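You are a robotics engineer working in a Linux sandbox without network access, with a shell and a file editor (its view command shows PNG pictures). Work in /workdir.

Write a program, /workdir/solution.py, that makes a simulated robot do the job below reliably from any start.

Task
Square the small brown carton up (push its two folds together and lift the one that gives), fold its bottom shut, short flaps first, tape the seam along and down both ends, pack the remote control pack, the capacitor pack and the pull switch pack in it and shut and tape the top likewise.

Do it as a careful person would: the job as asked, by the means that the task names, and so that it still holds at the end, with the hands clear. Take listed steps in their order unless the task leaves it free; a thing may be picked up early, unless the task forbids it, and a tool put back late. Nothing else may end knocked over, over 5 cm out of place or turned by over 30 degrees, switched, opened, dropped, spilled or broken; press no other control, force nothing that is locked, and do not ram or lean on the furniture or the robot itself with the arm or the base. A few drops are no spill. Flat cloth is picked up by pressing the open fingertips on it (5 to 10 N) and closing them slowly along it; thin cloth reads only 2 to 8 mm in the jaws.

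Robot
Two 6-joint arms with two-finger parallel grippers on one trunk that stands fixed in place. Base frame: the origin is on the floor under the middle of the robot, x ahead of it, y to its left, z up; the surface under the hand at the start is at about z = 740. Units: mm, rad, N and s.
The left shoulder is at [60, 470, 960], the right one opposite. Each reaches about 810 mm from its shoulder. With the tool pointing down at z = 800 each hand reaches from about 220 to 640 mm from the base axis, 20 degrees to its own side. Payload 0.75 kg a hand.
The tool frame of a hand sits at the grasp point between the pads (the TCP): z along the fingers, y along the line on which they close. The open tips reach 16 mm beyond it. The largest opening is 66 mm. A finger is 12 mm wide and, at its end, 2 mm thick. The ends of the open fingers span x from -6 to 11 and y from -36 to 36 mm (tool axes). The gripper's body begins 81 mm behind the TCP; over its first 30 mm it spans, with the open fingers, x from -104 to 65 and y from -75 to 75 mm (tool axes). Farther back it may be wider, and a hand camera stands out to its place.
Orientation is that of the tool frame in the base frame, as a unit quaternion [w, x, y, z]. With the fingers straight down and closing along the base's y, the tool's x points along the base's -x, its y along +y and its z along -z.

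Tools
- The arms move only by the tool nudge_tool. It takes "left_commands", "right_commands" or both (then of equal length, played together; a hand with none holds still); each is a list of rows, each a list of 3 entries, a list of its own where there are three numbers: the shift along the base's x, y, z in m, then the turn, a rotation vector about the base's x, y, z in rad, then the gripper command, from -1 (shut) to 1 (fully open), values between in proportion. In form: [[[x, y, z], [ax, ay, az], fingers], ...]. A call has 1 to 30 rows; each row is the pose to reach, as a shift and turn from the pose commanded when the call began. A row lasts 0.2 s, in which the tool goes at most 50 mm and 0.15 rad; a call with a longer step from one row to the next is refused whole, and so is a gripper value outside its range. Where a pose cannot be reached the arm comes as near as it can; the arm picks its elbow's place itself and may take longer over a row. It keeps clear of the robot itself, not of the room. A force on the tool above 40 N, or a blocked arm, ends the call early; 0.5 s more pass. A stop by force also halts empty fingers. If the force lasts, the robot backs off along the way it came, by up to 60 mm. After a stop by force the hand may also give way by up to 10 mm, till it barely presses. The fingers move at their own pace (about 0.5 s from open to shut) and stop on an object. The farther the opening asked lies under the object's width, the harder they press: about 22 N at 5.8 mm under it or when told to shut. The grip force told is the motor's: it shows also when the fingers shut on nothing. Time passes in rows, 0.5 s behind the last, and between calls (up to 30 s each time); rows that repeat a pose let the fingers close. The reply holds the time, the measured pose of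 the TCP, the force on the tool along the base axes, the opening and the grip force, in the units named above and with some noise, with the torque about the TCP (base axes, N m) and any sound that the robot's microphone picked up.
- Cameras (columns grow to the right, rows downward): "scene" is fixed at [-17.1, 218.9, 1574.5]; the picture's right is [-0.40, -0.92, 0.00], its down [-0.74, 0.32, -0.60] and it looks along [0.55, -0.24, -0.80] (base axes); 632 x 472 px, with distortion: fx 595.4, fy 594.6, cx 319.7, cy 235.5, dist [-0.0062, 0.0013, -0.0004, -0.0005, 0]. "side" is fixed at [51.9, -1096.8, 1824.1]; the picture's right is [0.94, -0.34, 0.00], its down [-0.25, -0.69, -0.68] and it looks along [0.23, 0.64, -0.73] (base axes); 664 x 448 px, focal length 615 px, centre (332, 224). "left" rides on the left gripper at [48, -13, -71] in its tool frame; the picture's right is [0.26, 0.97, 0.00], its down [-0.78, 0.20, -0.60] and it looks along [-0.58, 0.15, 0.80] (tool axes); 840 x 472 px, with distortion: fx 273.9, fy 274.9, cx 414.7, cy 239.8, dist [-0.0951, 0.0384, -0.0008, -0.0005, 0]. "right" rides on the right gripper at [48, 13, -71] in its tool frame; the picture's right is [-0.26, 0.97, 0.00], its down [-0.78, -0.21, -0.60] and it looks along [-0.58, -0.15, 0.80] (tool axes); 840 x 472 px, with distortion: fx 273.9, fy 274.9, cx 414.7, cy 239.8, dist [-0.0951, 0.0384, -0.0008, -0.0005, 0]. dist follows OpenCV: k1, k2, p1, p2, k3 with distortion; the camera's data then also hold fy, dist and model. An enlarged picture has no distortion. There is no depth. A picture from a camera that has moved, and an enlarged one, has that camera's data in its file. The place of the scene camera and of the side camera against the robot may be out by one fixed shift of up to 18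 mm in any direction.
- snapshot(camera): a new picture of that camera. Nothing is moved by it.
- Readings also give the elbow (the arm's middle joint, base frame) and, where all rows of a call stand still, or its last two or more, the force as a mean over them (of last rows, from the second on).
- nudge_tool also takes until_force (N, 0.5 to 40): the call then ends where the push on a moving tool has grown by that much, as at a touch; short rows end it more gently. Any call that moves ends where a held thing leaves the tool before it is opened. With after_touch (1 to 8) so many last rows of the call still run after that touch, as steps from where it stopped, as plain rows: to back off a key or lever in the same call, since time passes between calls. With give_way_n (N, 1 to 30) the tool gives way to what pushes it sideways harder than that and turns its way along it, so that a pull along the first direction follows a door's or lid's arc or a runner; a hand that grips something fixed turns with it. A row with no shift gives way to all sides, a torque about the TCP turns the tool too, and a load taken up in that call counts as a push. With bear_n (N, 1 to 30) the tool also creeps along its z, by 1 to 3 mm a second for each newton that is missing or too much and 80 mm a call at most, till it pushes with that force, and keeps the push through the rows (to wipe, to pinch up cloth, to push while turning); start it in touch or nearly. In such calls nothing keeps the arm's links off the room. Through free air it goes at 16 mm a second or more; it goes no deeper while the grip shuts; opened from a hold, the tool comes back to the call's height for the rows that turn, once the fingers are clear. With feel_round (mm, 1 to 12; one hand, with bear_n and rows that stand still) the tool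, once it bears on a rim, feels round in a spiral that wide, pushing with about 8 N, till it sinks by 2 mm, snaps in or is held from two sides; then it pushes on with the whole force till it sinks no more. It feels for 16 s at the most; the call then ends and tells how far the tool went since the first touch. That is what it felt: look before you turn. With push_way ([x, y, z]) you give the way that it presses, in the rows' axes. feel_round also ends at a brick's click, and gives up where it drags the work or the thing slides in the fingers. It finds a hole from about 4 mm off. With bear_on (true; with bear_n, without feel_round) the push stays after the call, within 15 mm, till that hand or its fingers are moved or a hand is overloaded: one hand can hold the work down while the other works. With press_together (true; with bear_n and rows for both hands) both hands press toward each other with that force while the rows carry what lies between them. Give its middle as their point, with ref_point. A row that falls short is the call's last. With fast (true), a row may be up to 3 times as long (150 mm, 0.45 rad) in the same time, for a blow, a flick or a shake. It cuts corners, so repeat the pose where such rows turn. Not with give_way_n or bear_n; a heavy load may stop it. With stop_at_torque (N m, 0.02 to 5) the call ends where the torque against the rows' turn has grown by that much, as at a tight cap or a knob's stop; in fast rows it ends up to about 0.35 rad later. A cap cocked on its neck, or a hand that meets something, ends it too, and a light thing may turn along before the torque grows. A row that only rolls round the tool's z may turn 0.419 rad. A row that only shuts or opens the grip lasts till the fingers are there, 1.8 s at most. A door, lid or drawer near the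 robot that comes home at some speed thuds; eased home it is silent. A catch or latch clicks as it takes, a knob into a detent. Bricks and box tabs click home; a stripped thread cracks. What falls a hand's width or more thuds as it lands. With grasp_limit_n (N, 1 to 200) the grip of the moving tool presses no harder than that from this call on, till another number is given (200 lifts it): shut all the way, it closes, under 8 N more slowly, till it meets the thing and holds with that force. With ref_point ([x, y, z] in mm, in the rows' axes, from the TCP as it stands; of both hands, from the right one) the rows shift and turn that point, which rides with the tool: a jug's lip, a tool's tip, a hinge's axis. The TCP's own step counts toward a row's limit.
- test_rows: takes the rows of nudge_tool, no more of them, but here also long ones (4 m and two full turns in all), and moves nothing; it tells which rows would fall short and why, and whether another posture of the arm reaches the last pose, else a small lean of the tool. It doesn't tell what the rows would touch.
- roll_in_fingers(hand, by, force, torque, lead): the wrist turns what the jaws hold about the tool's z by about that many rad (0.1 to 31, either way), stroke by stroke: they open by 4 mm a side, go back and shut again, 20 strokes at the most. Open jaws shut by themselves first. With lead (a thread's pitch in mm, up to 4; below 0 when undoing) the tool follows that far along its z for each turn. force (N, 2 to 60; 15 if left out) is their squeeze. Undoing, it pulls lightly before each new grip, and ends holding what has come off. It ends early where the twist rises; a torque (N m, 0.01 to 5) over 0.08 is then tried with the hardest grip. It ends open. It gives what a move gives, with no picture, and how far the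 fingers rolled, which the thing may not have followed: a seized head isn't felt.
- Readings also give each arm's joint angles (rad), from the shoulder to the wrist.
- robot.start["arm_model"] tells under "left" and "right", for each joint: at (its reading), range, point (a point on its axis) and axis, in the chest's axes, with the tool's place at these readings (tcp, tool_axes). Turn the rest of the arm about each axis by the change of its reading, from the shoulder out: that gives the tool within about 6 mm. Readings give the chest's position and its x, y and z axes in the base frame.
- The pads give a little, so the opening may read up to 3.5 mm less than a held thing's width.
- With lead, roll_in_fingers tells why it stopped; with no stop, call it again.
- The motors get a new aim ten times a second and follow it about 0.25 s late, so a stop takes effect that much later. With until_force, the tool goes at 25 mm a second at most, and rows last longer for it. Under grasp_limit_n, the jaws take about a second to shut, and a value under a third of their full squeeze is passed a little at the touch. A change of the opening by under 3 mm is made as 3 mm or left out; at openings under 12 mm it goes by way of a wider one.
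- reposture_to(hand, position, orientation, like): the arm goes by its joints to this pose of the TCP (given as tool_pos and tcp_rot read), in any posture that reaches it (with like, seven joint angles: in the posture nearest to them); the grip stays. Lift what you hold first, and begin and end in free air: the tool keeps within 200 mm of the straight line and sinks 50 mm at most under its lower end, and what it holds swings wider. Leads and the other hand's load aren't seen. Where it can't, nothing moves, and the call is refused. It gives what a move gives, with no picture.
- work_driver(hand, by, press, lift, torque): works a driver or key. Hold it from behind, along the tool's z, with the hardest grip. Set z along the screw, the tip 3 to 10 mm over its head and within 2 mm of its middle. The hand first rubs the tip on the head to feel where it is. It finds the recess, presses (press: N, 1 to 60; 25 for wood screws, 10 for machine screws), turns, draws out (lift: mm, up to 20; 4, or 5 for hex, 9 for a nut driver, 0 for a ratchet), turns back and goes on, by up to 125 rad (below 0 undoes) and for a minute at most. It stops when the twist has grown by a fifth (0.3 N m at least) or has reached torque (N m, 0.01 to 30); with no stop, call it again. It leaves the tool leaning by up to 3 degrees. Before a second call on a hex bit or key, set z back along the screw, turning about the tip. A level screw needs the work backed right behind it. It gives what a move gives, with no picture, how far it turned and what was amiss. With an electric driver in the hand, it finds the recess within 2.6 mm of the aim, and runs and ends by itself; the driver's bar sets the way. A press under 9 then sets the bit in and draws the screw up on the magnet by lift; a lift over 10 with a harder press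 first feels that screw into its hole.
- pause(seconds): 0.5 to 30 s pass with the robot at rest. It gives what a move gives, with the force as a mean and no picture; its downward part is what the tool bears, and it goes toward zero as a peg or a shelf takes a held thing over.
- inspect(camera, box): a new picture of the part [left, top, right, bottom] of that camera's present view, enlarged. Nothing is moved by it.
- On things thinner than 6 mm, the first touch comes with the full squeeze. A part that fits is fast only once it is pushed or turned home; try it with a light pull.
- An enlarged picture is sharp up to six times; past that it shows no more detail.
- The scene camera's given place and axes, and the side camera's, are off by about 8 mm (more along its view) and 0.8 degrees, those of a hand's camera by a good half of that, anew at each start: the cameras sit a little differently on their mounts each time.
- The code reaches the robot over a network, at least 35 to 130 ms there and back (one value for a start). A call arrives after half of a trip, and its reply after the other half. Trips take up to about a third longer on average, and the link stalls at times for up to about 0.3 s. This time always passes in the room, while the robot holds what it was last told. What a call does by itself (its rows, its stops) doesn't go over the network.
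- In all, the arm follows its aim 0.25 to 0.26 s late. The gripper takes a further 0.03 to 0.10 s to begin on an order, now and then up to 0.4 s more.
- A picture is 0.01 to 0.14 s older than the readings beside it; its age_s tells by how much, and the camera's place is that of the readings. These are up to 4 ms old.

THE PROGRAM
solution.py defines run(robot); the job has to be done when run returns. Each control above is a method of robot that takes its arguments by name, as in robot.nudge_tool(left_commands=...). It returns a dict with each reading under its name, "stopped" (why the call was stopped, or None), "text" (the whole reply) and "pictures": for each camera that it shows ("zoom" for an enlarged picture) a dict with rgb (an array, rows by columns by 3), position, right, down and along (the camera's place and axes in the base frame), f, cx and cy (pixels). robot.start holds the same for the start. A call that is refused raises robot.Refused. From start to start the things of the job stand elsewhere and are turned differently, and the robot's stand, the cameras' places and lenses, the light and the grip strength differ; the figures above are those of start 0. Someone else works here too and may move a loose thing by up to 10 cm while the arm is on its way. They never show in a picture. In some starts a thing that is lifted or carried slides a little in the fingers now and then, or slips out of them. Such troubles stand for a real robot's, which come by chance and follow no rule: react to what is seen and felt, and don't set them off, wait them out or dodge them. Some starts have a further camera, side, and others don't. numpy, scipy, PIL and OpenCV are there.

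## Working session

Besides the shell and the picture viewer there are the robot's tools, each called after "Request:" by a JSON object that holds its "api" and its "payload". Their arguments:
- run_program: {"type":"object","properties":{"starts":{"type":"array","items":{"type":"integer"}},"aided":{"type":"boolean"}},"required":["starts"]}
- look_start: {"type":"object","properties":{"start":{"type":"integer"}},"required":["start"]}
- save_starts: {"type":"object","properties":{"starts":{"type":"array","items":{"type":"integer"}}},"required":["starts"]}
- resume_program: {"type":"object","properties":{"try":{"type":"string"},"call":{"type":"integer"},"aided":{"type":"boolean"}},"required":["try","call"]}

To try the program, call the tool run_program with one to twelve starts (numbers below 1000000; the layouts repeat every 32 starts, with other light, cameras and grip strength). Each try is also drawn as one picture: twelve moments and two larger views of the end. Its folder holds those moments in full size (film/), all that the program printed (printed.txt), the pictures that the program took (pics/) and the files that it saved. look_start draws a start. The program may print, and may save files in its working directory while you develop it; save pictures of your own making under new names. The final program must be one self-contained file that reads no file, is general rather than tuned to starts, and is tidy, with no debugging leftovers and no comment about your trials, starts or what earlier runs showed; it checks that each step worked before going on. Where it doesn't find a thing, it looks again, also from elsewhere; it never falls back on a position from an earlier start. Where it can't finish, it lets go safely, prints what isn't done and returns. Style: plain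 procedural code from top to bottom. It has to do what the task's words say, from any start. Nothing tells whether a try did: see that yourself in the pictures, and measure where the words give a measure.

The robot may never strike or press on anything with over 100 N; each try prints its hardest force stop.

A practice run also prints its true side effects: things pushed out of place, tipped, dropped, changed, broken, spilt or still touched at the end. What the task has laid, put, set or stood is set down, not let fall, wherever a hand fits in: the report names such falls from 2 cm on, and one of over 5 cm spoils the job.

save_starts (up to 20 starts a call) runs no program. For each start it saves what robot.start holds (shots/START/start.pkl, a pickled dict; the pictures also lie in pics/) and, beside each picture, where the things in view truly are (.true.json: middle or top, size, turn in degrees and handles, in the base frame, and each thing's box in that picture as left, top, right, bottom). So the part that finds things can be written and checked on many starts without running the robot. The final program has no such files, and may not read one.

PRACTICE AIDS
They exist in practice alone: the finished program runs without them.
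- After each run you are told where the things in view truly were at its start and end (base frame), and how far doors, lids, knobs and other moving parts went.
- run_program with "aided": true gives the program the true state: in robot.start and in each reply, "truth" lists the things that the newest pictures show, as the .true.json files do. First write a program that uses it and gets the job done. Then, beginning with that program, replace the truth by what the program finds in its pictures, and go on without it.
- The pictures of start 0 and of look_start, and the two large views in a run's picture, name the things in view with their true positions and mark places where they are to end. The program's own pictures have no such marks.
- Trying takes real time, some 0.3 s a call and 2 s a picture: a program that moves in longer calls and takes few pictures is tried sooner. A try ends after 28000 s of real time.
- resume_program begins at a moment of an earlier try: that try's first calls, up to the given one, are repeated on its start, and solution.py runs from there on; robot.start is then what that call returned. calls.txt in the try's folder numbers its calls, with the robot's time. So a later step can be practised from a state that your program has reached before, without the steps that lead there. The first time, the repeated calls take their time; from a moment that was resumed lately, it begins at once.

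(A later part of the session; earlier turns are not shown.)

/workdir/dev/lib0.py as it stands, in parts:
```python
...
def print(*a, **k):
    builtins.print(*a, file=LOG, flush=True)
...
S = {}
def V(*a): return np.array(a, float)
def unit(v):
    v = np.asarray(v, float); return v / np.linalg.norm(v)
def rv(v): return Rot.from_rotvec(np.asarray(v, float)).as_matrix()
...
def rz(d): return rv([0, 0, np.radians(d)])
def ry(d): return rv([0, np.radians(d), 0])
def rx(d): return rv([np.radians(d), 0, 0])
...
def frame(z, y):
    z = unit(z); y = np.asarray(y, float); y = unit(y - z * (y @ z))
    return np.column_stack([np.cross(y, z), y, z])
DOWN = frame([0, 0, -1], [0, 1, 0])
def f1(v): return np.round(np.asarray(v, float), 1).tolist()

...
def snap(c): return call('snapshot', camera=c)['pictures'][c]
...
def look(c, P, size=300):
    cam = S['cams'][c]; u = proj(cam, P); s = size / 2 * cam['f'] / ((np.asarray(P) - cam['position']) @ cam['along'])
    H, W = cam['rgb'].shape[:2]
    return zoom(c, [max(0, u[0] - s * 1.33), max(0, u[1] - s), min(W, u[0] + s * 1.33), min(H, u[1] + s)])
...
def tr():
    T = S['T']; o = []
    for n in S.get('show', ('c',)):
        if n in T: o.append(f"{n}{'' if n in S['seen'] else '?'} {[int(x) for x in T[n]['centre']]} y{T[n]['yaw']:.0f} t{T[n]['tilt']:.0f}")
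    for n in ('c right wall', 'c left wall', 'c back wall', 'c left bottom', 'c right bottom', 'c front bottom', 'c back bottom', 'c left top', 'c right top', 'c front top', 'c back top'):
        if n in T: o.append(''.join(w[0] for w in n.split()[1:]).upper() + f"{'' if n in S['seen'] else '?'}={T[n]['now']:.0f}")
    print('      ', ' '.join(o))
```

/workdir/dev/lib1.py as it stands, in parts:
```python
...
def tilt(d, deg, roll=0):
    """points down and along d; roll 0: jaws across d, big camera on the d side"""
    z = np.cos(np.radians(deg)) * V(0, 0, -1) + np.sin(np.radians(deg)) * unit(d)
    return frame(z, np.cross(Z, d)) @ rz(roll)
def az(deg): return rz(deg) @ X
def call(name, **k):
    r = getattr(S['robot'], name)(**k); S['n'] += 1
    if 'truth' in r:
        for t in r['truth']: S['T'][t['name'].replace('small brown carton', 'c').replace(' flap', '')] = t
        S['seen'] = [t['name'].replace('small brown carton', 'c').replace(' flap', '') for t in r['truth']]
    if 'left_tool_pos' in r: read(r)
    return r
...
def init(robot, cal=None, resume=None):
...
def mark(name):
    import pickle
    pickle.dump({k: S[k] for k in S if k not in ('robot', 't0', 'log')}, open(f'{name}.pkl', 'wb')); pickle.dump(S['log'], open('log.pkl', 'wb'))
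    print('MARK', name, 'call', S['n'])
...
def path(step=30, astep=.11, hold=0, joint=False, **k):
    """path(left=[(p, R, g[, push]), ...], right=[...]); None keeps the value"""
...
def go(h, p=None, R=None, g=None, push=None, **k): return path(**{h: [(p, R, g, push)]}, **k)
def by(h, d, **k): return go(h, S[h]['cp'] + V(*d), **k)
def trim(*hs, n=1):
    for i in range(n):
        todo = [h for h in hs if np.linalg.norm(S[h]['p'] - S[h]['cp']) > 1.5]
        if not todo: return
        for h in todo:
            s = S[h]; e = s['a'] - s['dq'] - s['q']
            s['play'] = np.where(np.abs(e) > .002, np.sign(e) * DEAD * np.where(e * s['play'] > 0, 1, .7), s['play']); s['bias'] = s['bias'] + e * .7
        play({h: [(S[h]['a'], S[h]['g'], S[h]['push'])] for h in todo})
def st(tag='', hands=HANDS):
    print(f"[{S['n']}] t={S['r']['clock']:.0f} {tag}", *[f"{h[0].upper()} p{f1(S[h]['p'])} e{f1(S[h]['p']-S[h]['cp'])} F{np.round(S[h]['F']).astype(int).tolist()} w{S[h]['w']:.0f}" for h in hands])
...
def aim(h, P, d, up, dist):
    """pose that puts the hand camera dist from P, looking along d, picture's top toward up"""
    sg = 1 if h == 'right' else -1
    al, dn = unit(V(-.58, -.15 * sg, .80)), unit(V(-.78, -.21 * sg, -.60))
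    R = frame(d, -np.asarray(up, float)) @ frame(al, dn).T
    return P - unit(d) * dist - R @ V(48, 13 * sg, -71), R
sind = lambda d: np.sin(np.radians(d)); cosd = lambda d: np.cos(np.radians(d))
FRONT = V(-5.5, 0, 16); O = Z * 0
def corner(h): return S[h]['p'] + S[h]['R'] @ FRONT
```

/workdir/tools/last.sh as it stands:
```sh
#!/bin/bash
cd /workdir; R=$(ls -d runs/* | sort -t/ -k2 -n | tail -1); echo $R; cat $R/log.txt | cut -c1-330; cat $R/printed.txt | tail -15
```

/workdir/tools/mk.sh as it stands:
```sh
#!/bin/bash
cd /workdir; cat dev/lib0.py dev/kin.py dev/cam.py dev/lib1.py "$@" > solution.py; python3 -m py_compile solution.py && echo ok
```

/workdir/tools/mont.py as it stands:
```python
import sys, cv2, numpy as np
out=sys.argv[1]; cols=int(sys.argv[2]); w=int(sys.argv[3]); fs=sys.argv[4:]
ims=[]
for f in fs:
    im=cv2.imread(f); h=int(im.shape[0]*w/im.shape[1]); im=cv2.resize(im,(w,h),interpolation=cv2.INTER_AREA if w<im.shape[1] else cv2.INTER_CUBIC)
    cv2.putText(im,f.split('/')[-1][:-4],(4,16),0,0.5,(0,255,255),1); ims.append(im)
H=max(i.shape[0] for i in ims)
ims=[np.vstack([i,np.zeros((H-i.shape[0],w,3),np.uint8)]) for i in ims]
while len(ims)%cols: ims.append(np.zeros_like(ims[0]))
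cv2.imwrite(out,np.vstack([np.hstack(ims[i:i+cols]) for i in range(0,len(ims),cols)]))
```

```bash
cd /workdir; cat > dev/e9.py <<'E'
def run(robot):
    init(robot, 24); T = S['T']; TL = 24
    c = V(*T['c']['centre']); u = rz(T['c']['yaw']) @ X; c[2] = 740
    A = c - u*110; C = c + u*260
    def L(P, t, F):
        R = tilt(u, t); return (P + Z*11*sind(t) - R @ FRONT, R, -1, F)
    def Rr(P, F, t=11):
        R = tilt(-u, t); return (P - R @ FRONT, R, -1, F)
    path(left=[L(A-u*10+Z*60,TL,O)], right=[Rr(C+u*10+Z*60,O)], joint=True)
    path(left=[L(A-u*7+Z*10,TL,O), L(A-u*7-Z*1,TL,O), L(A-u*7-Z*1,TL,-Z*7)], right=[Rr(C+u*10+Z*12,O), Rr(C+u*10+Z*4,O), Rr(C+u*10+Z*4,O)], step=8); trim('right'); st('down')
    A = A - u*7; C = C - u*7; A[2] = corner('left')[2] - 11*sind(TL); print(A)
    path(right=[Rr(C+Z*3-u*6,-u*4)], step=5); st()
    path(left=[L(A-Z*1,TL,u*f-Z*7) for f in (0,8,16,21)], right=[Rr(C+Z*3-u*2,-u*f) for f in (8,14,20,24)], step=4, hold=1); st(); tr()
    def pose(th, rho, F, t):
        B = C - u*150*(cosd(min(th-rho, 85)) + np.interp(th,[0,32,85],[0,.152,0]) if th>32 else 1); a = B - u*220*cosd(rho) + Z*220*sind(rho); cc = B + 150*(u*cosd(th-rho) + Z*sind(th-rho))
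        d = unit(cc-a); dz = min(10, th/4)
        return L(a + Z*np.interp(th,[20,45],[-1.5,3]) - u*3*sind(th-rho), t, u*F*(d@u) + Z*F*d[2]*(rho>0) - Z*np.interp(th,[6,32],[7,0])), Rr(cc - Z*dz + u*3*sind(th-rho), -d*F, np.interp(th,[10,60],[11,4]))
    def step(th, rho, F, t):
        l, r = pose(th, rho, F, t); path(left=[l], right=[r], step=10)
        D = np.linalg.norm(corner('left')-corner('right'))
        st((int(th), int(rho), round(D))); tr()
        if th > 15 and T['c right wall']['now'] < 4: raise SystemExit
    for th, F in ((6,23),(12,21),(20,17),(32,14),(45,11),(58,9),(72,8),(85,7)): step(th, 0, F, TL+max(0,th-48)*.73)
    look('scene', c+Z*60+u*120, 450); mark('a')
    for top in (20, 35, 50):
        for rho in np.arange(5, top+1, 15): step(85+rho, rho, 6, 51)
        if top == 50: look('scene', c+Z*60+u*120, 450)
        l, r = pose(85+top/2, top/2, 3, 51); l2, r2 = pose(85, 0, 0, 51); path(left=[l, l2], right=[r, r2], step=10); st('back'); tr()
        if top > 20:
            by('right', u*60, step=10); st('off'); tr()
            path(left=[l2], right=[r2], step=10)
    mark('b')
E
tools/mk.sh dev/e9.py
```

```text
ok
```

Request:
{"api": "run_program", "payload": {"starts": [24], "aided": true}}

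```text
start 24: the program ran to its end; ended at 56 s after 33 calls; force stops 0; side effects: spares carton left is still touched; picture: runs/025_start24/film.png
truly, at the start (base frame, mm): small brown carton middle [378.0, 115.0, 742.0], turned -90.0 degrees; remote control pack middle [573.0, -40.0, 755.0], turned -91.0 degrees; small brown carton inside top [333.0, 115.0, 818.0], turned -90.0 degrees; capacitor pack middle [573.0, -215.0, 759.0], turned -88.0 degrees; pull switch pack middle [483.0, -225.0, 757.0], turned -91.0 degrees; small brown carton left bottom flap middle [293.0, 150.0, 748.0], turned to 0.0 degrees (shut 90.0, open 0.0); small brown carton left wall middle [378.0, 150.0, 748.0], turned to 2.0 degrees (shut 90.0, open 0.0); small brown carton front bottom flap middle [289.0, 115.0, 742.0], turned to 0.0 degrees (shut 90.0, open 0.0); small brown carton back bottom flap middle [289.0, -35.0, 751.0], turned to 0.0 degrees (shut 90.0, open 0.0); small brown carton right bottom flap middle [293.0, -70.0, 744.0], turned to -0.0 degrees (shut 90.0, open 0.0); small brown carton back wall middle [378.0, -35.0, 751.0], turned to 178.0 degrees (shut 90.0, open 0.0); small brown carton left top flap middle [463.0, 150.0, 748.0], turned to 0.0 degrees (shut 90.0, open 0.0); small brown carton right wall middle [378.0, -70.0, 744.0], turned to 2.0 degrees (shut 90.0, open 0.0); small brown carton front top flap middle [467.0, 115.0, 742.0], turned to 0.0 degrees (shut 90.0, open 0.0); small brown carton back top flap middle [467.0, -35.0, 751.0], turned to 0.0 degrees (shut 90.0, open 0.0); small brown carton right top flap middle [463.0, -70.0, 744.0], turned to -0.0 degrees (shut 90.0, open 0.0)
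truly, at the end (base frame, mm): small brown carton middle [388.0, 22.0, 752.0], turned -93.0 degrees; remote control pack middle [573.0, -40.0, 755.0], turned -91.0 degrees; small brown carton inside top [344.0, 32.0, 829.0], turned -93.0 degrees; capacitor pack middle [573.0, -215.0, 759.0], turned -88.0 degrees; pull switch pack middle [484.0, -227.0, 757.0], turned -91.0 degrees; small brown carton left wall middle [390.0, 58.0, 755.0], turned to 2.0 degrees (shut 90.0, open 0.0); small brown carton left bottom flap middle [306.0, 62.0, 755.0], turned to 0.0 degrees (shut 90.0, open 0.0); small brown carton front bottom flap middle [300.0, 27.0, 752.0], turned to 0.1 degrees (shut 90.0, open 0.0); small brown carton left top flap middle [475.0, 53.0, 755.0], turned to -0.0 degrees (shut 90.0, open 0.0); small brown carton back wall middle [380.0, -126.0, 776.0], turned to 178.0 degrees (shut 90.0, open 0.0); small brown carton right wall middle [378.0, -162.0, 772.0], turned to 2.0 degrees (shut 90.0, open 0.0); small brown carton front top flap middle [477.0, 18.0, 752.0], turned to 0.3 degrees (shut 90.0, open 0.0); small brown carton right bottom flap middle [294.0, -157.0, 772.0], turned to -0.0 degrees (shut 90.0, open 0.0); small brown carton back bottom flap middle [292.0, -121.0, 776.0], turned to 0.0 degrees (shut 90.0, open 0.0); small brown carton right top flap middle [463.0, -166.0, 773.0], turned to 1.1 degrees (shut 90.0, open 0.0); small brown carton back top flap middle [469.0, -131.0, 776.0], turned to -0.7 degrees (shut 90.0, open 0.0)
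truly, parts that move: small brown carton left bottom flap turns from 90 (shut) to 0 (open) degrees: 0 at the start, 0 to 0 on the way, 0 at the end; small brown carton left wall turns from 90 (shut) to 0 (open) degrees: 2 at the start, 2 to 125.1 on the way, 2 at the end; small brown carton front bottom flap turns from 90 (shut) to 0 (open) degrees: 0 at the start, 0 to 0.1 on the way, 0.1 at the end; small brown carton back bottom flap turns from 90 (shut) to 0 (open) degrees: 0 at the start, 0 to 0 on the way, 0 at the end; small brown carton right bottom flap turns from 90 (shut) to 0 (open) degrees: -0 at the start, -0 to -0 on the way, -0 at the end; small brown carton back wall turns from 90 (shut) to 0 (open) degrees: 178 at the start, 54.8 to 178 on the way, 178 at the end; small brown carton left top flap turns from 90 (shut) to 0 (open) degrees: 0 at the start, 0 to 0 on the way, -0 at the end; small brown carton right wall turns from 90 (shut) to 0 (open) degrees: 2 at the start, 2 to 125.2 on the way, 2 at the end
```

```bash
cd /workdir; tools/last.sh | sed 's/ LW=.*//'
```

```text
runs/025_start24
[5] t=10 down L p[376.6, 244.4, 757.4] e[-1.4, 0.9, 1.5] F[-2, 2, 21] w0 R p[379.1, -163.1, 758.5] e[1.1, 0.3, -0.2] F[-4, -3, 2] w0
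[378.         232.         740.49505346]
[6] t=12  L p[379.0, 245.5, 757.8] e[1.0, 2.0, 1.9] F[0, 3, 18] w0 R p[379.9, -138.9, 759.4] e[1.9, 1.5, 1.8] F[-4, -9, 3] w0
[7] t=13  L p[380.1, 246.3, 757.9] e[2.1, 2.7, 1.5] F[-2, 22, 1] w0 R p[380.9, -138.0, 759.8] e[2.9, 6.4, 2.1] F[-1, -22, -3] w0
       c [381, 128, 742] y-90 t0 RW=2
[8] t=14 (6, 0, 364) L p[379.6, 243.9, 758.0] e[1.6, 0.0, 2.6] F[-3, 22, 3] w0 R p[377.4, -140.7, 766.5] e[-0.6, 5.3, -2.3] F[6, -13, -5] w0
       c [379, 125, 743] y-90 t1 RW=4
[9] t=15 (12, 0, 363) L p[378.3, 241.9, 758.2] e[0.3, -2.3, 2.8] F[-4, 18, 0] w0 R p[378.9, -140.8, 780.8] e[0.9, 2.9, -2.1] F[-1, -18, -4] w0
       c [380, 123, 743] y-90 t0 RW=11
[10] t=16 (20, 0, 360) L p[378.1, 242.5, 757.6] e[0.1, -2.0, 2.2] F[0, 12, -1] w0 R p[378.4, -135.3, 799.8] e[0.4, 2.7, -1.4] F[0, -13, -2] w0
       c [379, 124, 742] y-90 t0 RW=18
[11] t=18 (32, 0, 353) L p[377.0, 242.7, 757.4] e[-1.0, -2.4, -0.2] F[4, 9, -5] w0 R p[379.6, -122.7, 829.4] e[1.6, 1.7, 2.9] F[-2, -13, 0] w0
       c [379, 124, 743] y-89 t0 RW=31
[12] t=19 (45, 0, 342) L p[379.7, 222.1, 760.0] e[1.7, 3.2, 0.2] F[-4, 14, 0] w0 R p[379.9, -126.4, 854.2] e[1.9, 3.7, 2.8] F[-1, -10, 0] w0
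       c [381, 102, 744] y-90 t1 RW=43
[13] t=20 (58, 0, 326) L p[382.0, 193.0, 761.1] e[4.0, 4.4, 1.6] F[-4, 11, 1] w0 R p[379.2, -134.1, 875.3] e[1.2, 1.5, 2.5] F[-1, -8, 2] w0
       c [382, 72, 745] y-90 t2 RW=56
[14] t=22 (72, 0, 299) L p[381.3, 155.1, 759.6] e[3.3, 3.5, 0.9] F[-4, 10, 2] w0 R p[377.9, -136.3, 896.1] e[-0.1, 5.5, 7.8] F[-1, -5, 6] w0
       c [381, 32, 746] y-90 t2 RW=73
[15] t=23 (85, 0, 265) L p[376.5, 111.8, 757.4] e[-1.5, -2.1, 0.1] F[-3, 6, 2] w0 R p[374.4, -140.8, 898.8] e[-3.6, 6.8, 3.8] F[4, 2, 5] w0
       c [377, -13, 746] y-90 t2 RW=89
MARK a call 16
[17] t=25 (90, 5, 255) L p[375.3, 109.5, 776.5] e[-2.7, -3.6, -0.0] F[3, 0, -7] w0 R p[374.4, -141.7, 898.6] e[-3.6, 5.9, 3.6] F[3, 2, 2] w0
       c [377, -14, 756] y-90 t7 RW=94
[18] t=27 (105, 20, 220) L p[374.0, 94.7, 833.5] e[-4.0, -6.0, 0.9] F[0, 2, -6] w0 R p[372.6, -141.2, 899.0] e[-5.4, 6.4, 4.0] F[0, -2, -1] w0
       c [375, -21, 784] y-89 t23 RW=110
[19] t=29 back L p[378.4, 114.1, 757.9] e[0.4, 0.2, 0.6] F[-4, 3, 2] w0 R p[379.1, -149.1, 898.7] e[1.1, -1.5, 3.7] F[2, 2, -1] w0
       c [380, -11, 746] y-89 t2 RW=85
[20] t=30 (90, 5, 253) L p[374.1, 108.4, 780.6] e[-3.9, -4.7, 4.1] F[4, -1, -6] w0 R p[375.5, -142.6, 898.8] e[-2.5, 5.0, 3.8] F[0, -3, 5] w0
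       c [377, -15, 758] y-89 t8 RW=95
[21] t=32 (105, 20, 218) L p[373.7, 93.9, 833.9] e[-4.3, -6.7, 1.3] F[0, 2, -5] w0 R p[373.6, -139.9, 899.0] e[-4.4, 7.7, 4.0] F[-4, -6, -1] w0
       c [376, -22, 784] y-89 t23 RW=111
[22] t=34 (120, 35, 183) L p[373.0, 67.9, 884.9] e[-5.0, -6.2, 1.4] F[2, 2, -4] w0 R p[374.2, -138.3, 899.8] e[-3.8, 9.2, 4.8] F[-2, -4, -2] w0
       c [375, -33, 811] y-89 t38 RW=125
[23] t=37 back L p[377.9, 114.3, 758.2] e[-0.1, 0.4, 0.9] F[-4, 3, 3] w0 R p[378.3, -149.0, 898.5] e[0.3, -1.4, 3.5] F[0, 1, -1] w0
       c [379, -12, 746] y-90 t2 RW=85
[24] t=39 off L p[378.6, 113.9, 757.7] e[0.6, -0.1, 0.4] F[-3, 3, 4] w0 R p[378.3, -207.0, 893.5] e[0.3, 0.6, -1.5] F[6, 4, -1] w0
       c [379, -14, 742] y-90 t0 RW=66
[26] t=42 (90, 5, 260) L p[380.9, 115.5, 779.1] e[2.9, 2.4, 2.6] F[4, 4, -5] w0 R p[381.2, -138.5, 908.6] e[3.2, 9.1, 13.6] F[-3, -5, 16] w0
       c [381, -10, 742] y-89 t0 RW=86
[27] t=44 (105, 20, 238) L p[390.2, 110.9, 830.6] e[12.2, 10.2, -2.0] F[0, 12, -3] w0 R p[381.6, -139.9, 908.6] e[3.6, 7.7, 13.5] F[-3, -8, 10] w0
       c [381, -11, 742] y-89 t0 RW=86
[28] t=46 (120, 35, 223) L p[402.7, 94.6, 881.9] e[24.7, 20.4, -1.7] F[0, 17, -1] w0 R p[387.9, -149.9, 908.1] e[9.9, -2.3, 13.1] F[-1, -12, 11] w0
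       c [383, -14, 742] y-90 t0 RW=82
[29] t=47 (135, 50, 214) L p[416.4, 69.7, 919.4] e[38.4, 34.4, -6.5] F[2, 20, -4] w0 R p[396.9, -164.5, 904.6] e[18.9, -17.0, 9.6] F[1, -16, 0] w0
       c [396, -6, 751] y-92 t4 RW=77
[31] t=52 back L p[376.1, 105.0, 767.4] e[-1.9, -9.0, 10.0] F[-5, 3, 12] w0 R p[377.1, -147.9, 898.8] e[-0.9, -0.3, 3.8] F[1, 0, 1] w0
       c [388, 23, 752] y-93 t5 RW=2
[32] t=54 off L p[376.3, 104.9, 767.3] e[-1.7, -9.1, 9.9] F[-6, 3, 12] w0 R p[379.0, -208.1, 894.7] e[1.0, -0.5, -0.3] F[6, 5, -2] w0
       c [388, 22, 752] y-93 t5 RW=2
MARK b call 33
```

```bash
cd /workdir; cat > dev/e11.py <<'E'
def run(robot):
    init(robot, resume='/workdir/runs/025_start24/a.pkl'); T = S['T']; TL = 24
    u = -Y; C = V(378, 115, 740) + u*253
    def L(P, t, F):
        R = tilt(u, t); return (P + Z*11*sind(t) - R @ FRONT, R, -1, F)
    def Rr(P, F, t=11):
        R = tilt(-u, t); return (P - R @ FRONT, R, -1, F)
    def pose(th, rho, F, t):
        B = C - u*150*cosd(85); a = B - u*220*cosd(rho) + Z*220*sind(rho); cc = B + 150*(u*cosd(th-rho) + Z*sind(th-rho))
        d = unit(cc-a); dz = 14
        return L(a + Z*3 - u*3*sind(th-rho), t, u*F*(d@u) + Z*F*d[2]*(rho>0)), Rr(cc - Z*dz + u*3*sind(th-rho), -d*F, np.interp(rho,[0,25,55],[4,12,30]))
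    def step(*ps):
        l, r = zip(*[pose(*p) for p in ps]); path(left=list(l), right=list(r), step=12)
        D = np.linalg.norm(corner('left')-corner('right'))
        st((ps[-1][:2], round(D))); tr()
    step(*[(85+r, r, 6, 51+r*.1) for r in (10, 20, 30, 40)])
    for r in (50, 56, 61): step((85+r, r, 6, 51+r*.1))
    look('scene', C+Z*100-u*60, 450)
    step(*[(85+r, r, F, 51+r*.1) for r, F in ((50,5),(40,4),(30,3),(20,2),(10,1),(0,0))])
    path(left=[(S['left']['cp']-u*40+Z*10,)], right=[(S['right']['cp']+u*50,)], step=10); st('off'); tr()
    call('pause', seconds=5); tr()
    look('scene', C+Z*100-u*60, 450)
    mark('b')
E
tools/mk.sh dev/e11.py
```

```text
ok
```

Request:
{"api": "resume_program", "payload": {"try": "025_start24", "call": 16, "aided": true}}

```text
start 24: the program ran to its end; ended at 44 s after 9 calls; force stops 0; side effects: none; picture: runs/026_start24/film.png
truly, at the start (base frame, mm): small brown carton middle [378.0, 115.0, 742.0], turned -90.0 degrees; remote control pack middle [573.0, -40.0, 755.0], turned -91.0 degrees; small brown carton inside top [333.0, 115.0, 818.0], turned -90.0 degrees; capacitor pack middle [573.0, -215.0, 759.0], turned -88.0 degrees; pull switch pack middle [483.0, -225.0, 757.0], turned -91.0 degrees; small brown carton left bottom flap middle [293.0, 150.0, 748.0], turned to 0.0 degrees (shut 90.0, open 0.0); small brown carton left wall middle [378.0, 150.0, 748.0], turned to 2.0 degrees (shut 90.0, open 0.0); small brown carton front bottom flap middle [289.0, 115.0, 742.0], turned to 0.0 degrees (shut 90.0, open 0.0); small brown carton back bottom flap middle [289.0, -35.0, 751.0], turned to 0.0 degrees (shut 90.0, open 0.0); small brown carton right bottom flap middle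 [293.0, -70.0, 744.0], turned to -0.0 degrees (shut 90.0, open 0.0); small brown carton back wall middle [378.0, -35.0, 751.0], turned to 178.0 degrees (shut 90.0, open 0.0); small brown carton left top flap middle [463.0, 150.0, 748.0], turned to 0.0 degrees (shut 90.0, open 0.0); small brown carton right wall middle [378.0, -70.0, 744.0], turned to 2.0 degrees (shut 90.0, open 0.0); small brown carton front top flap middle [467.0, 115.0, 742.0], turned to 0.0 degrees (shut 90.0, open 0.0); small brown carton back top flap middle [467.0, -35.0, 751.0], turned to 0.0 degrees (shut 90.0, open 0.0); small brown carton right top flap middle [463.0, -70.0, 744.0], turned to -0.0 degrees (shut 90.0, open 0.0)
truly, at the end (base frame, mm): small brown carton middle [379.0, -14.0, 742.0], turned -90.0 degrees; remote control pack middle [573.0, -40.0, 755.0], turned -91.0 degrees; small brown carton inside top [335.0, -14.0, 818.0], turned -90.0 degrees; capacitor pack middle [573.0, -215.0, 759.0], turned -88.0 degrees; pull switch pack middle [483.0, -225.0, 757.0], turned -91.0 degrees; small brown carton left wall middle [379.0, 93.0, 819.0], turned to 85.8 degrees (shut 90.0, open 0.0); small brown carton right wall middle [379.0, -131.0, 818.0], turned to 85.8 degrees (shut 90.0, open 0.0); small brown carton left bottom flap middle [294.0, 93.0, 819.0], turned to 0.0 degrees (shut 90.0, open 0.0); small brown carton left top flap middle [464.0, 93.0, 819.0], turned to 0.0 degrees (shut 90.0, open 0.0); small brown carton right bottom flap middle [294.0, -131.0, 818.0], turned to 0.0 degrees (shut 90.0, open 0.0); small brown carton right top flap middle [464.0, -131.0, 818.0], turned to 0.0 degrees (shut 90.0, open 0.0); small brown carton back wall middle [379.0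, -24.0, 895.0], turned to 94.2 degrees (shut 90.0, open 0.0); small brown carton front bottom flap middle [290.0, -14.0, 742.0], turned to 0.0 degrees (shut 90.0, open 0.0); small brown carton front top flap middle [468.0, -13.0, 742.0], turned to 0.1 degrees (shut 90.0, open 0.0); small brown carton back bottom flap middle [290.0, -24.0, 895.0], turned to 0.0 degrees (shut 90.0, open 0.0); small brown carton back top flap middle [468.0, -24.0, 895.0], turned to 0.0 degrees (shut 90.0, open 0.0)
truly, parts that move: small brown carton left bottom flap turns from 90 (shut) to 0 (open) degrees: 0 at the start, 0 to 0 on the way, 0 at the end; small brown carton left wall turns from 90 (shut) to 0 (open) degrees: 2 at the start, 2 to 135 on the way, 85.8 at the end; small brown carton front bottom flap turns from 90 (shut) to 0 (open) degrees: 0 at the start, 0 to 0 on the way, 0 at the end; small brown carton back bottom flap turns from 90 (shut) to 0 (open) degrees: 0 at the start, 0 to 0 on the way, 0 at the end; small brown carton right bottom flap turns from 90 (shut) to 0 (open) degrees: -0 at the start, -0 to -0 on the way, 0 at the end; small brown carton back wall turns from 90 (shut) to 0 (open) degrees: 178 at the start, 45 to 178 on the way, 94.2 at the end; small brown carton left top flap turns from 90 (shut) to 0 (open) degrees: 0 at the start, 0 to 0 on the way, 0 at the end; small brown carton right wall turns from 90 (shut) to 0 (open) degrees: 2 at the start, 2 to 135 on the way, 85.8 at the end
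```

```bash
cd /workdir; tools/last.sh | sed 's/ LW=.*//'; R=$(ls -d runs/* | tail -1); python3 tools/mont.py view/a.png 2 640 $R/pics/*zoom*.png
```

```text
runs/026_start24
[17] t=27 ((125, 40), 176) L p[376.0, 58.8, 897.1] e[-2.0, -4.1, -1.0] F[0, 2, -4] w0 R p[374.9, -143.6, 891.6] e[-3.1, 8.2, 3.2] F[4, 2, 0] w0
       c [377, -76, 789] y-90 t26 RW=134
[18] t=29 ((135, 50), 163) L p[377.3, 34.8, 925.9] e[-0.7, -1.0, 0.9] F[0, 5, -3] w0 R p[378.9, -150.2, 889.0] e[0.9, 2.9, 1.8] F[5, 0, -2] w0
       c [376, -52, 826] y-90 t50 RW=135
[19] t=30 ((141, 56), 160) L p[383.5, 20.6, 940.5] e[5.5, 3.1, 1.8] F[-5, 12, 3] w0 R p[378.3, -154.9, 883.4] e[0.3, -1.1, -3.1] F[6, -2, -4] w0
       c [380, -47, 838] y-93 t61 RW=135
[20] t=31 ((146, 61), 161) L p[392.9, 11.8, 952.2] e[14.9, 10.6, 3.5] F[-3, 14, 4] w0 R p[382.6, -159.4, 883.3] e[4.6, -5.6, -3.2] F[5, -6, -6] w0
       c [388, -48, 846] y-95 t66 RW=135
[22] t=36 ((85, 0), 271) L p[378.4, 115.1, 756.5] e[0.4, 1.1, -0.8] F[-4, 2, 3] w0 R p[378.6, -147.4, 893.0] e[0.6, 0.1, 2.0] F[-4, -4, -1] w0
       c [379, -11, 745] y-90 t2 RW=86
[23] t=38 off L p[377.4, 154.1, 767.3] e[-0.6, 0.2, -0.1] F[4, -3, -5] w0 R p[378.6, -197.9, 890.5] e[0.6, -0.3, -0.5] F[6, 4, -1] w0
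       c [379, -14, 742] y-90 t0 RW=86
       c [379, -14, 742] y-90 t0 RW=86
MARK b call 25
```

View /workdir/view/a.png

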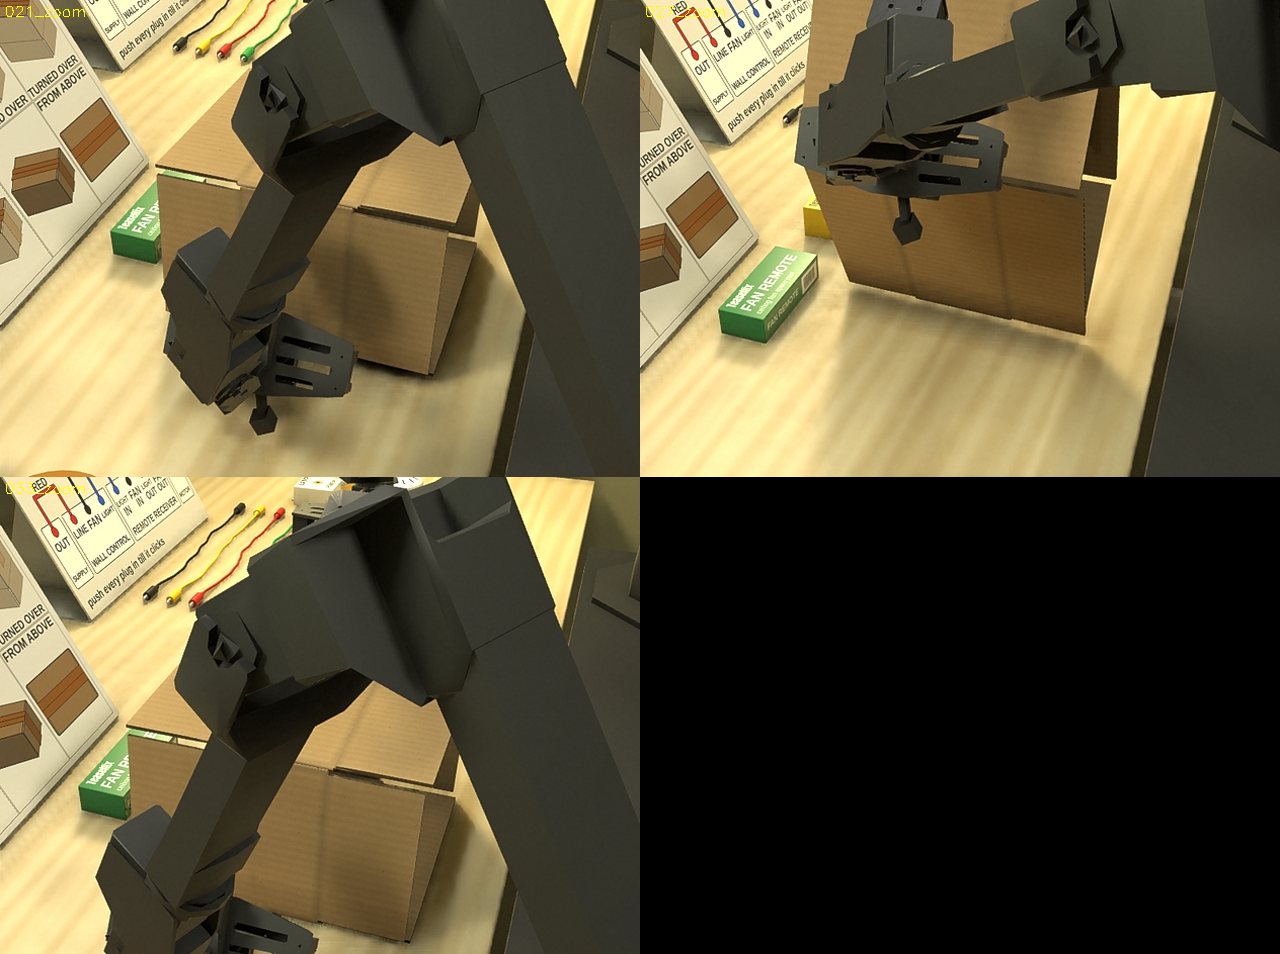

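```bash
cd /workdir; cat > dev/e12.py <<'E'
def gun():
    t = S['T']['red tape gun']; print('      gun', t['centre'], t['yaw'], t['tilt'], 'seen' if 'red tape gun' in S['seen'] else '?', {k: v for k, v in t.items() if k not in ('name', 'centre', 'yaw', 'tilt', 'box')})
def run(robot):
    init(robot, resume='/workdir/runs/026_start24/b.pkl'); T = S['T']
    path(left=[(V(400, 250, 950), DOWN, 1)], right=[(V(350,-350,1000), DOWN, 1)], joint=True)
    snap('left'); gun()
    t = T['red tape gun']; g = V(*t['centre']); e = az(t['yaw']); n = np.cross(Z, e)
    P = g - e*36 - n*11.5; P[2] = 764; R = frame(-Z, n)
    go('left', P + Z*90, R, .6); trim('left'); snap('left'); look('side', g, 300)
    go('left', P, step=12); trim('left'); st(); go('left', g=-1, hold=2); st(); gun(); look('side', g, 300); mark('a')
    by('left', Z*60, step=10); st(); gun(); look('side', g+Z*60, 300); snap('left')
    by('left', Z*150, step=20); st(); gun()
    for a in (30, 60, 90):
        go('left', V(400, 250, 1000), rx(-a) @ R); st(); gun()
    look('side', V(450,250,1000), 400); snap('left')
    for a in (45, 90):
        go('left', V(400, 250, 1000), ry(a) @ rx(-90) @ R); st(); gun()
    look('side', V(400,250,900), 400); snap('left'); mark('b')
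E
tools/mk.sh dev/e12.py; cat runs/026_start24/calls.txt | tail -12
```

```text
ok
14 21.9 s nudge_tool
15 23.4 s nudge_tool
16 23.5 s inspect
17 27.4 s nudge_tool
18 28.8 s nudge_tool
19 29.8 s nudge_tool
20 30.9 s nudge_tool
21 31.0 s inspect
22 36.4 s nudge_tool
23 38.2 s nudge_tool
24 43.8 s pause
25 43.9 s inspect
```

Request:
{"api": "resume_program", "payload": {"try": "026_start24", "call": 25, "aided": true}}

```text
start 24: the program ran to its end; ended at 72 s after 23 calls; force stops 0; side effects: tape gun is still touched; picture: runs/027_start24/film.png
truly, at the start (base frame, mm): small brown carton middle [378.0, 115.0, 742.0], turned -90.0 degrees; remote control pack middle [573.0, -40.0, 755.0], turned -91.0 degrees; small brown carton inside top [333.0, 115.0, 818.0], turned -90.0 degrees; capacitor pack middle [573.0, -215.0, 759.0], turned -88.0 degrees; pull switch pack middle [483.0, -225.0, 757.0], turned -91.0 degrees; small brown carton left bottom flap middle [293.0, 150.0, 748.0], turned to 0.0 degrees (shut 90.0, open 0.0); small brown carton left wall middle [378.0, 150.0, 748.0], turned to 2.0 degrees (shut 90.0, open 0.0); small brown carton front bottom flap middle [289.0, 115.0, 742.0], turned to 0.0 degrees (shut 90.0, open 0.0); small brown carton back bottom flap middle [289.0, -35.0, 751.0], turned to 0.0 degrees (shut 90.0, open 0.0); small brown carton right bottom flap middle [293.0, -70.0, 744.0], turned to -0.0 degrees (shut 90.0, open 0.0); small brown carton back wall middle [378.0, -35.0, 751.0], turned to 178.0 degrees (shut 90.0, open 0.0); small brown carton left top flap middle [463.0, 150.0, 748.0], turned to 0.0 degrees (shut 90.0, open 0.0); small brown carton right wall middle [378.0, -70.0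, 744.0], turned to 2.0 degrees (shut 90.0, open 0.0); small brown carton front top flap middle [467.0, 115.0, 742.0], turned to 0.0 degrees (shut 90.0, open 0.0); small brown carton back top flap middle [467.0, -35.0, 751.0], turned to 0.0 degrees (shut 90.0, open 0.0); small brown carton right top flap middle [463.0, -70.0, 744.0], turned to -0.0 degrees (shut 90.0, open 0.0)
truly, at the end (base frame, mm): small brown carton middle [379.0, -14.0, 742.0], turned -90.0 degrees; remote control pack middle [573.0, -40.0, 755.0], turned -91.0 degrees; capacitor pack middle [573.0, -215.0, 759.0], turned -88.0 degrees; pull switch pack middle [483.0, -225.0, 757.0], turned -91.0 degrees; red tape gun middle [375.0, 227.0, 962.0], turned -104.0 degrees; small brown carton left wall middle [379.0, 93.0, 819.0], turned to 85.8 degrees (shut 90.0, open 0.0); small brown carton left top flap middle [464.0, 93.0, 819.0], turned to 0.0 degrees (shut 90.0, open 0.0); small brown carton left bottom flap middle [294.0, 93.0, 819.0], turned to 0.0 degrees (shut 90.0, open 0.0); small brown carton right wall middle [379.0, -131.0, 818.0], turned to 85.8 degrees (shut 90.0, open 0.0); small brown carton right bottom flap middle [294.0, -131.0, 818.0], turned to 0.0 degrees (shut 90.0, open 0.0); small brown carton back wall middle [379.0, -24.0, 895.0], turned to 94.2 degrees (shut 90.0, open 0.0); small brown carton back top flap middle [468.0, -24.0, 895.0], turned to 0.0 degrees (shut 90.0, open 0.0); small brown carton right top flap middle [464.0, -131.0, 818.0], turned to 0.0 degrees (shut 90.0, open 0.0); small brown carton back bottom flap middle [290.0, -24.0, 895.0], turned to 0.0 degrees (shut 90.0, open 0.0); small brown carton front top flap middle [468.0, -13.0, 742.0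], turned to 0.1 degrees (shut 90.0, open 0.0); blue plug middle [604.0, -458.0, 746.0], turned 179.0 degrees
truly, parts that move: small brown carton left bottom flap turns from 90 (shut) to 0 (open) degrees: 0 at the start, 0 to 0 on the way, 0 at the end; small brown carton left wall turns from 90 (shut) to 0 (open) degrees: 2 at the start, 2 to 135 on the way, 85.8 at the end; small brown carton front bottom flap turns from 90 (shut) to 0 (open) degrees: 0 at the start, 0 to 0 on the way, 0 at the end; small brown carton back bottom flap turns from 90 (shut) to 0 (open) degrees: 0 at the start, 0 to 0 on the way, 0 at the end; small brown carton right bottom flap turns from 90 (shut) to 0 (open) degrees: -0 at the start, -0 to -0 on the way, 0 at the end; small brown carton back wall turns from 90 (shut) to 0 (open) degrees: 178 at the start, 45 to 178 on the way, 94.2 at the end; small brown carton left top flap turns from 90 (shut) to 0 (open) degrees: 0 at the start, 0 to 0 on the way, 0 at the end; small brown carton right wall turns from 90 (shut) to 0 (open) degrees: 2 at the start, 2 to 135 on the way, 85.8 at the end
```

```bash
cd /workdir; tools/last.sh | sed 's/ R p.*//'; R=$(ls -d runs/* | tail -1); python3 tools/mont.py view/a.png 3 560 $(ls $R/pics/*.png | tail -10)
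```

```text
runs/027_start24
      gun [418.0, 355.0, 769.0] 10.0 0 seen {'size': [307.0, 125.0, 58.0], 'foot_top_z': [740.0, 798.0], 'handles': [[329.0, 322.0, 769.0]]}
[33] t=56  L p[384.2, 337.7, 764.0] e[-0.4, 0.3, 0.0] F[-4, 1, 2] w53
[34] t=58  L p[384.2, 337.0, 763.9] e[-0.4, -0.4, -0.1] F[-4, 1, 1] w22
      gun [418.0, 359.0, 769.0] 8.0 0 seen {'size': [307.0, 125.0, 58.0], 'foot_top_z': [740.0, 798.0], 'handles': [[328.0, 328.0, 769.0]]}
MARK a call 35
[36] t=60  L p[381.9, 337.0, 819.9] e[-2.6, -0.4, -4.1] F[1, 0, -8] w22
      gun [417.0, 361.0, 816.0] 11.0 12 seen {'size': [307.0, 125.0, 58.0], 'foot_top_z': [757.0, 876.0], 'handles': [[330.0, 327.0, 836.0]]}
[39] t=62  L p[383.4, 338.1, 970.9] e[-1.1, 0.7, -3.1] F[0, -1, -8] w22
      gun [417.0, 361.0, 948.0] 10.0 38 seen {'size': [307.0, 125.0, 58.0], 'foot_top_z': [829.0, 1066.0], 'handles': [[348.0, 331.0, 1006.0]]}
[40] t=64  L p[400.4, 248.8, 997.5] e[0.4, -1.2, -2.5] F[-4, 0, -3] w22
      gun [434.0, 258.0, 967.0] -12.0 51 seen {'size': [307.0, 125.0, 58.0], 'foot_top_z': [826.0, 1108.0], 'handles': [[364.0, 259.0, 1032.0]]}
[41] t=66  L p[397.3, 250.6, 994.8] e[-2.7, 0.6, -5.2] F[0, 0, -2] w22
      gun [431.0, 243.0, 963.0] -30.0 73 seen {'size': [307.0, 125.0, 58.0], 'foot_top_z': [833.0, 1094.0], 'handles': [[363.0, 276.0, 1020.0]]}
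[42] t=67  L p[399.0, 250.0, 996.5] e[-1.0, 0.0, -3.5] F[1, 0, -2] w22
      gun [433.0, 227.0, 973.0] -38.0 97 seen {'size': [307.0, 125.0, 58.0], 'foot_top_z': [881.0, 1065.0], 'handles': [[365.0, 284.0, 1006.0]]}
[45] t=70  L p[399.1, 250.0, 995.2] e[-0.9, 0.0, -4.8] F[-1, 0, -2] w22
      gun [407.0, 227.0, 955.0] -54.0 120 seen {'size': [307.0, 125.0, 58.0], 'foot_top_z': [804.0, 1106.0], 'handles': [[380.0, 284.0, 1027.0]]}
[46] t=72  L p[398.7, 250.1, 994.9] e[-1.3, 0.1, -5.1] F[3, 0, -5] w22
      gun [375.0, 227.0, 962.0] -104.0 127 seen {'size': [307.0, 125.0, 58.0], 'foot_top_z': [813.0, 1111.0], 'handles': [[406.0, 284.0, 1032.0]]}
MARK b call 48
```

View /workdir/view/a.png

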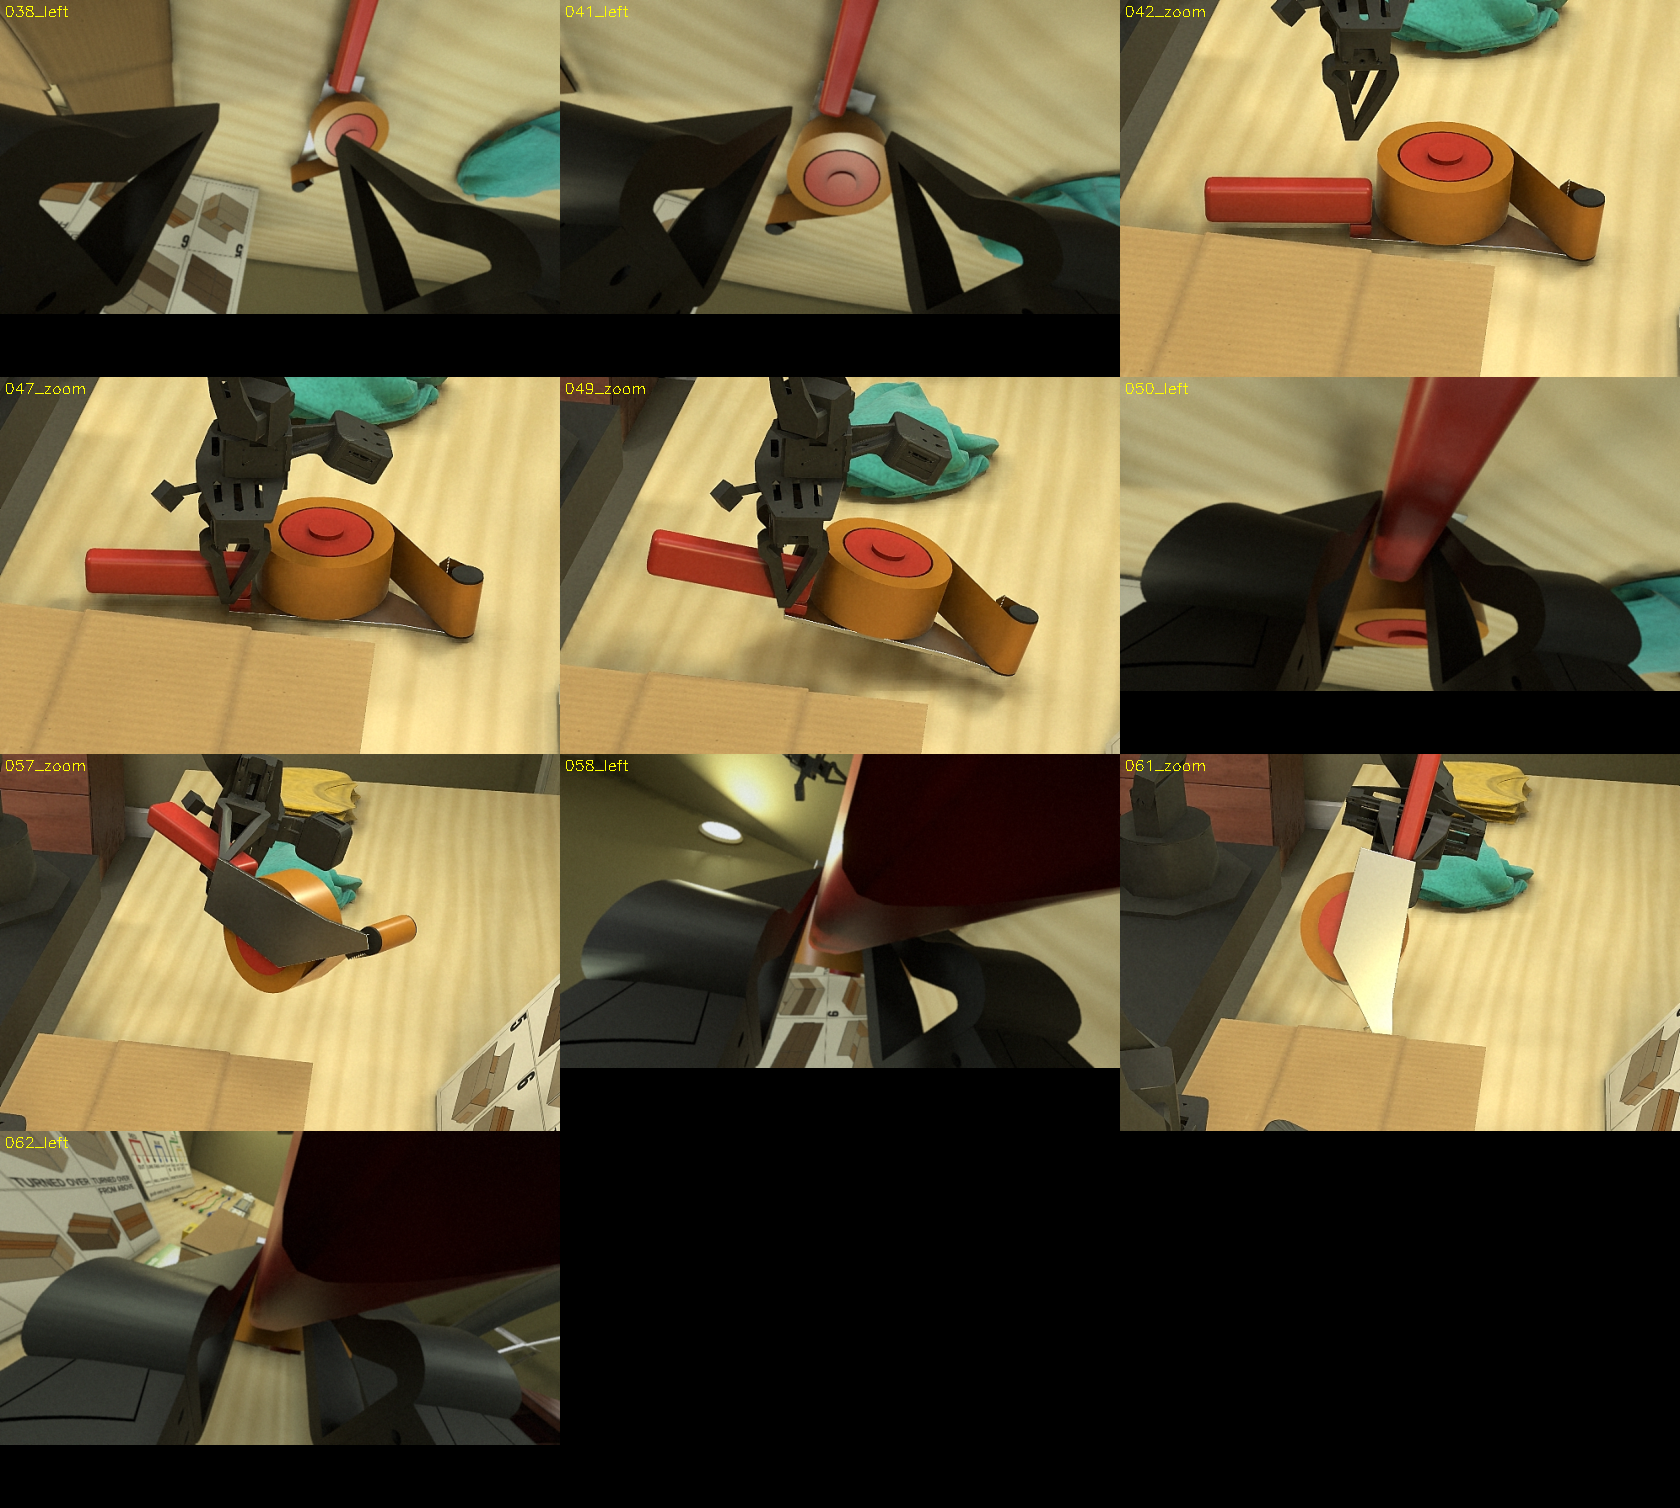

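```bash
cd /workdir; cat > dev/gunlib.py <<'E'
from scipy.optimize import least_squares
ROLLER = V(139.5, -47.5, 0)
def gun(tag=''):
    """true pose of the gun, kept in the left tool frame"""
    t = S['T']['red tape gun']; s = S['left']
    if 'red tape gun' not in S['seen']: print('      gun not seen'); return
    c = V(*t['centre']); d = V(*t['handles'][0]) - c
    R0 = s['R'] @ S['gR'] if 'gR' in S else rz(t['yaw'])
    def res(w):
        R = rv(w) @ R0
        return np.r_[R @ V(-93.6, -16.5, 0) - d, 2*(np.degrees(np.arccos(np.clip(R[2, 2], -1, 1))) - t['tilt']), 80*np.cross(R[:, 0], az(t['yaw']))[2], .5*w]
    o = least_squares(res, V(.01, .01, .01)); R = rv(o.x) @ R0
    S['gR'] = s['R'].T @ R; S['gp'] = s['R'].T @ (c - s['p']); g = S['gR']
    print('      gun', tag, 'beta %.0f pry %.1f lean %.1f' % (np.degrees(np.arctan2(g[2, 0], -g[2, 2])), np.degrees(np.arcsin(g[1, 0])), np.degrees(np.arcsin(g[1, 2]))), 'tcp in gun', f1(-g.T @ S['gp']), 'roller', f1(c + R @ ROLLER), 'axis', np.round(R[:, 2], 2), 'res %.1f' % np.sqrt(2*o.cost), 'w', s['w'])
def gunpose(P, t, lean):
    """roller at P, travel along t, nose down, handle leaning forward by lean degrees"""
    e = -Z*cosd(lean) - t*sind(lean); k = np.cross(Z, t); G = np.column_stack([e, np.cross(k, e), k])
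    R = G @ S['gR'].T
    return P - G @ ROLLER - R @ S['gp'], R
E
cat > dev/e13.py <<'E'
def run(robot):
    init(robot, resume='/workdir/runs/026_start24/b.pkl'); T = S['T']
    t = T['red tape gun']; g = V(*t['centre']); e = az(t['yaw']); n = np.cross(Z, e)
    P = g - e*42 - n*15; P[2] = 760; R = frame(-Z, -n)
    path(left=[(P + Z*150, R, .6)], right=[(V(350,-350,1000), DOWN, 1)], joint=True)
    go('left', P + Z*50); trim('left')
    go('left', P, step=12); trim('left'); st(); go('left', g=-1, hold=2); st(); gun()
    for i in range(4): by('left', Z*50, step=15); gun()
    call('pause', seconds=3); gun(); look('side', g+Z*200, 400); snap('left')
    tv = az(70); Q = V(430, 250, 752)
    go('left', *gunpose(Q + Z*100, tv, 10), joint=True); st(); gun(); print(S['left']['q'])
    p, R = aim('right', Q + tv*30 + Z*20, V(-.2, 1, -.45), Z, 420); print(p)
    go('left', *gunpose(Q + Z*20, tv, 10)); trim('left'); gun(); look('side', Q+Z*100, 400); mark('a')
    for z in (5, -3, -8): go('left', *gunpose(Q + Z*z, tv, 10), step=6); st(); gun()
    look('side', Q, 150)
    p, R = S['left']['cp'], S['left']['cR']
    for d in (20, 50, 90): go('left', p + tv*d, step=10); st(); gun()
    look('side', Q+tv*50, 200); look('scene', Q+tv*50, 200)
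    go('left', p + tv*120 + Z*50, step=10); st(); gun()
    look('side', Q+tv*50, 200); snap('left'); mark('b')
E
tools/mk.sh dev/gunlib.py dev/e13.py
```

```text
ok
```

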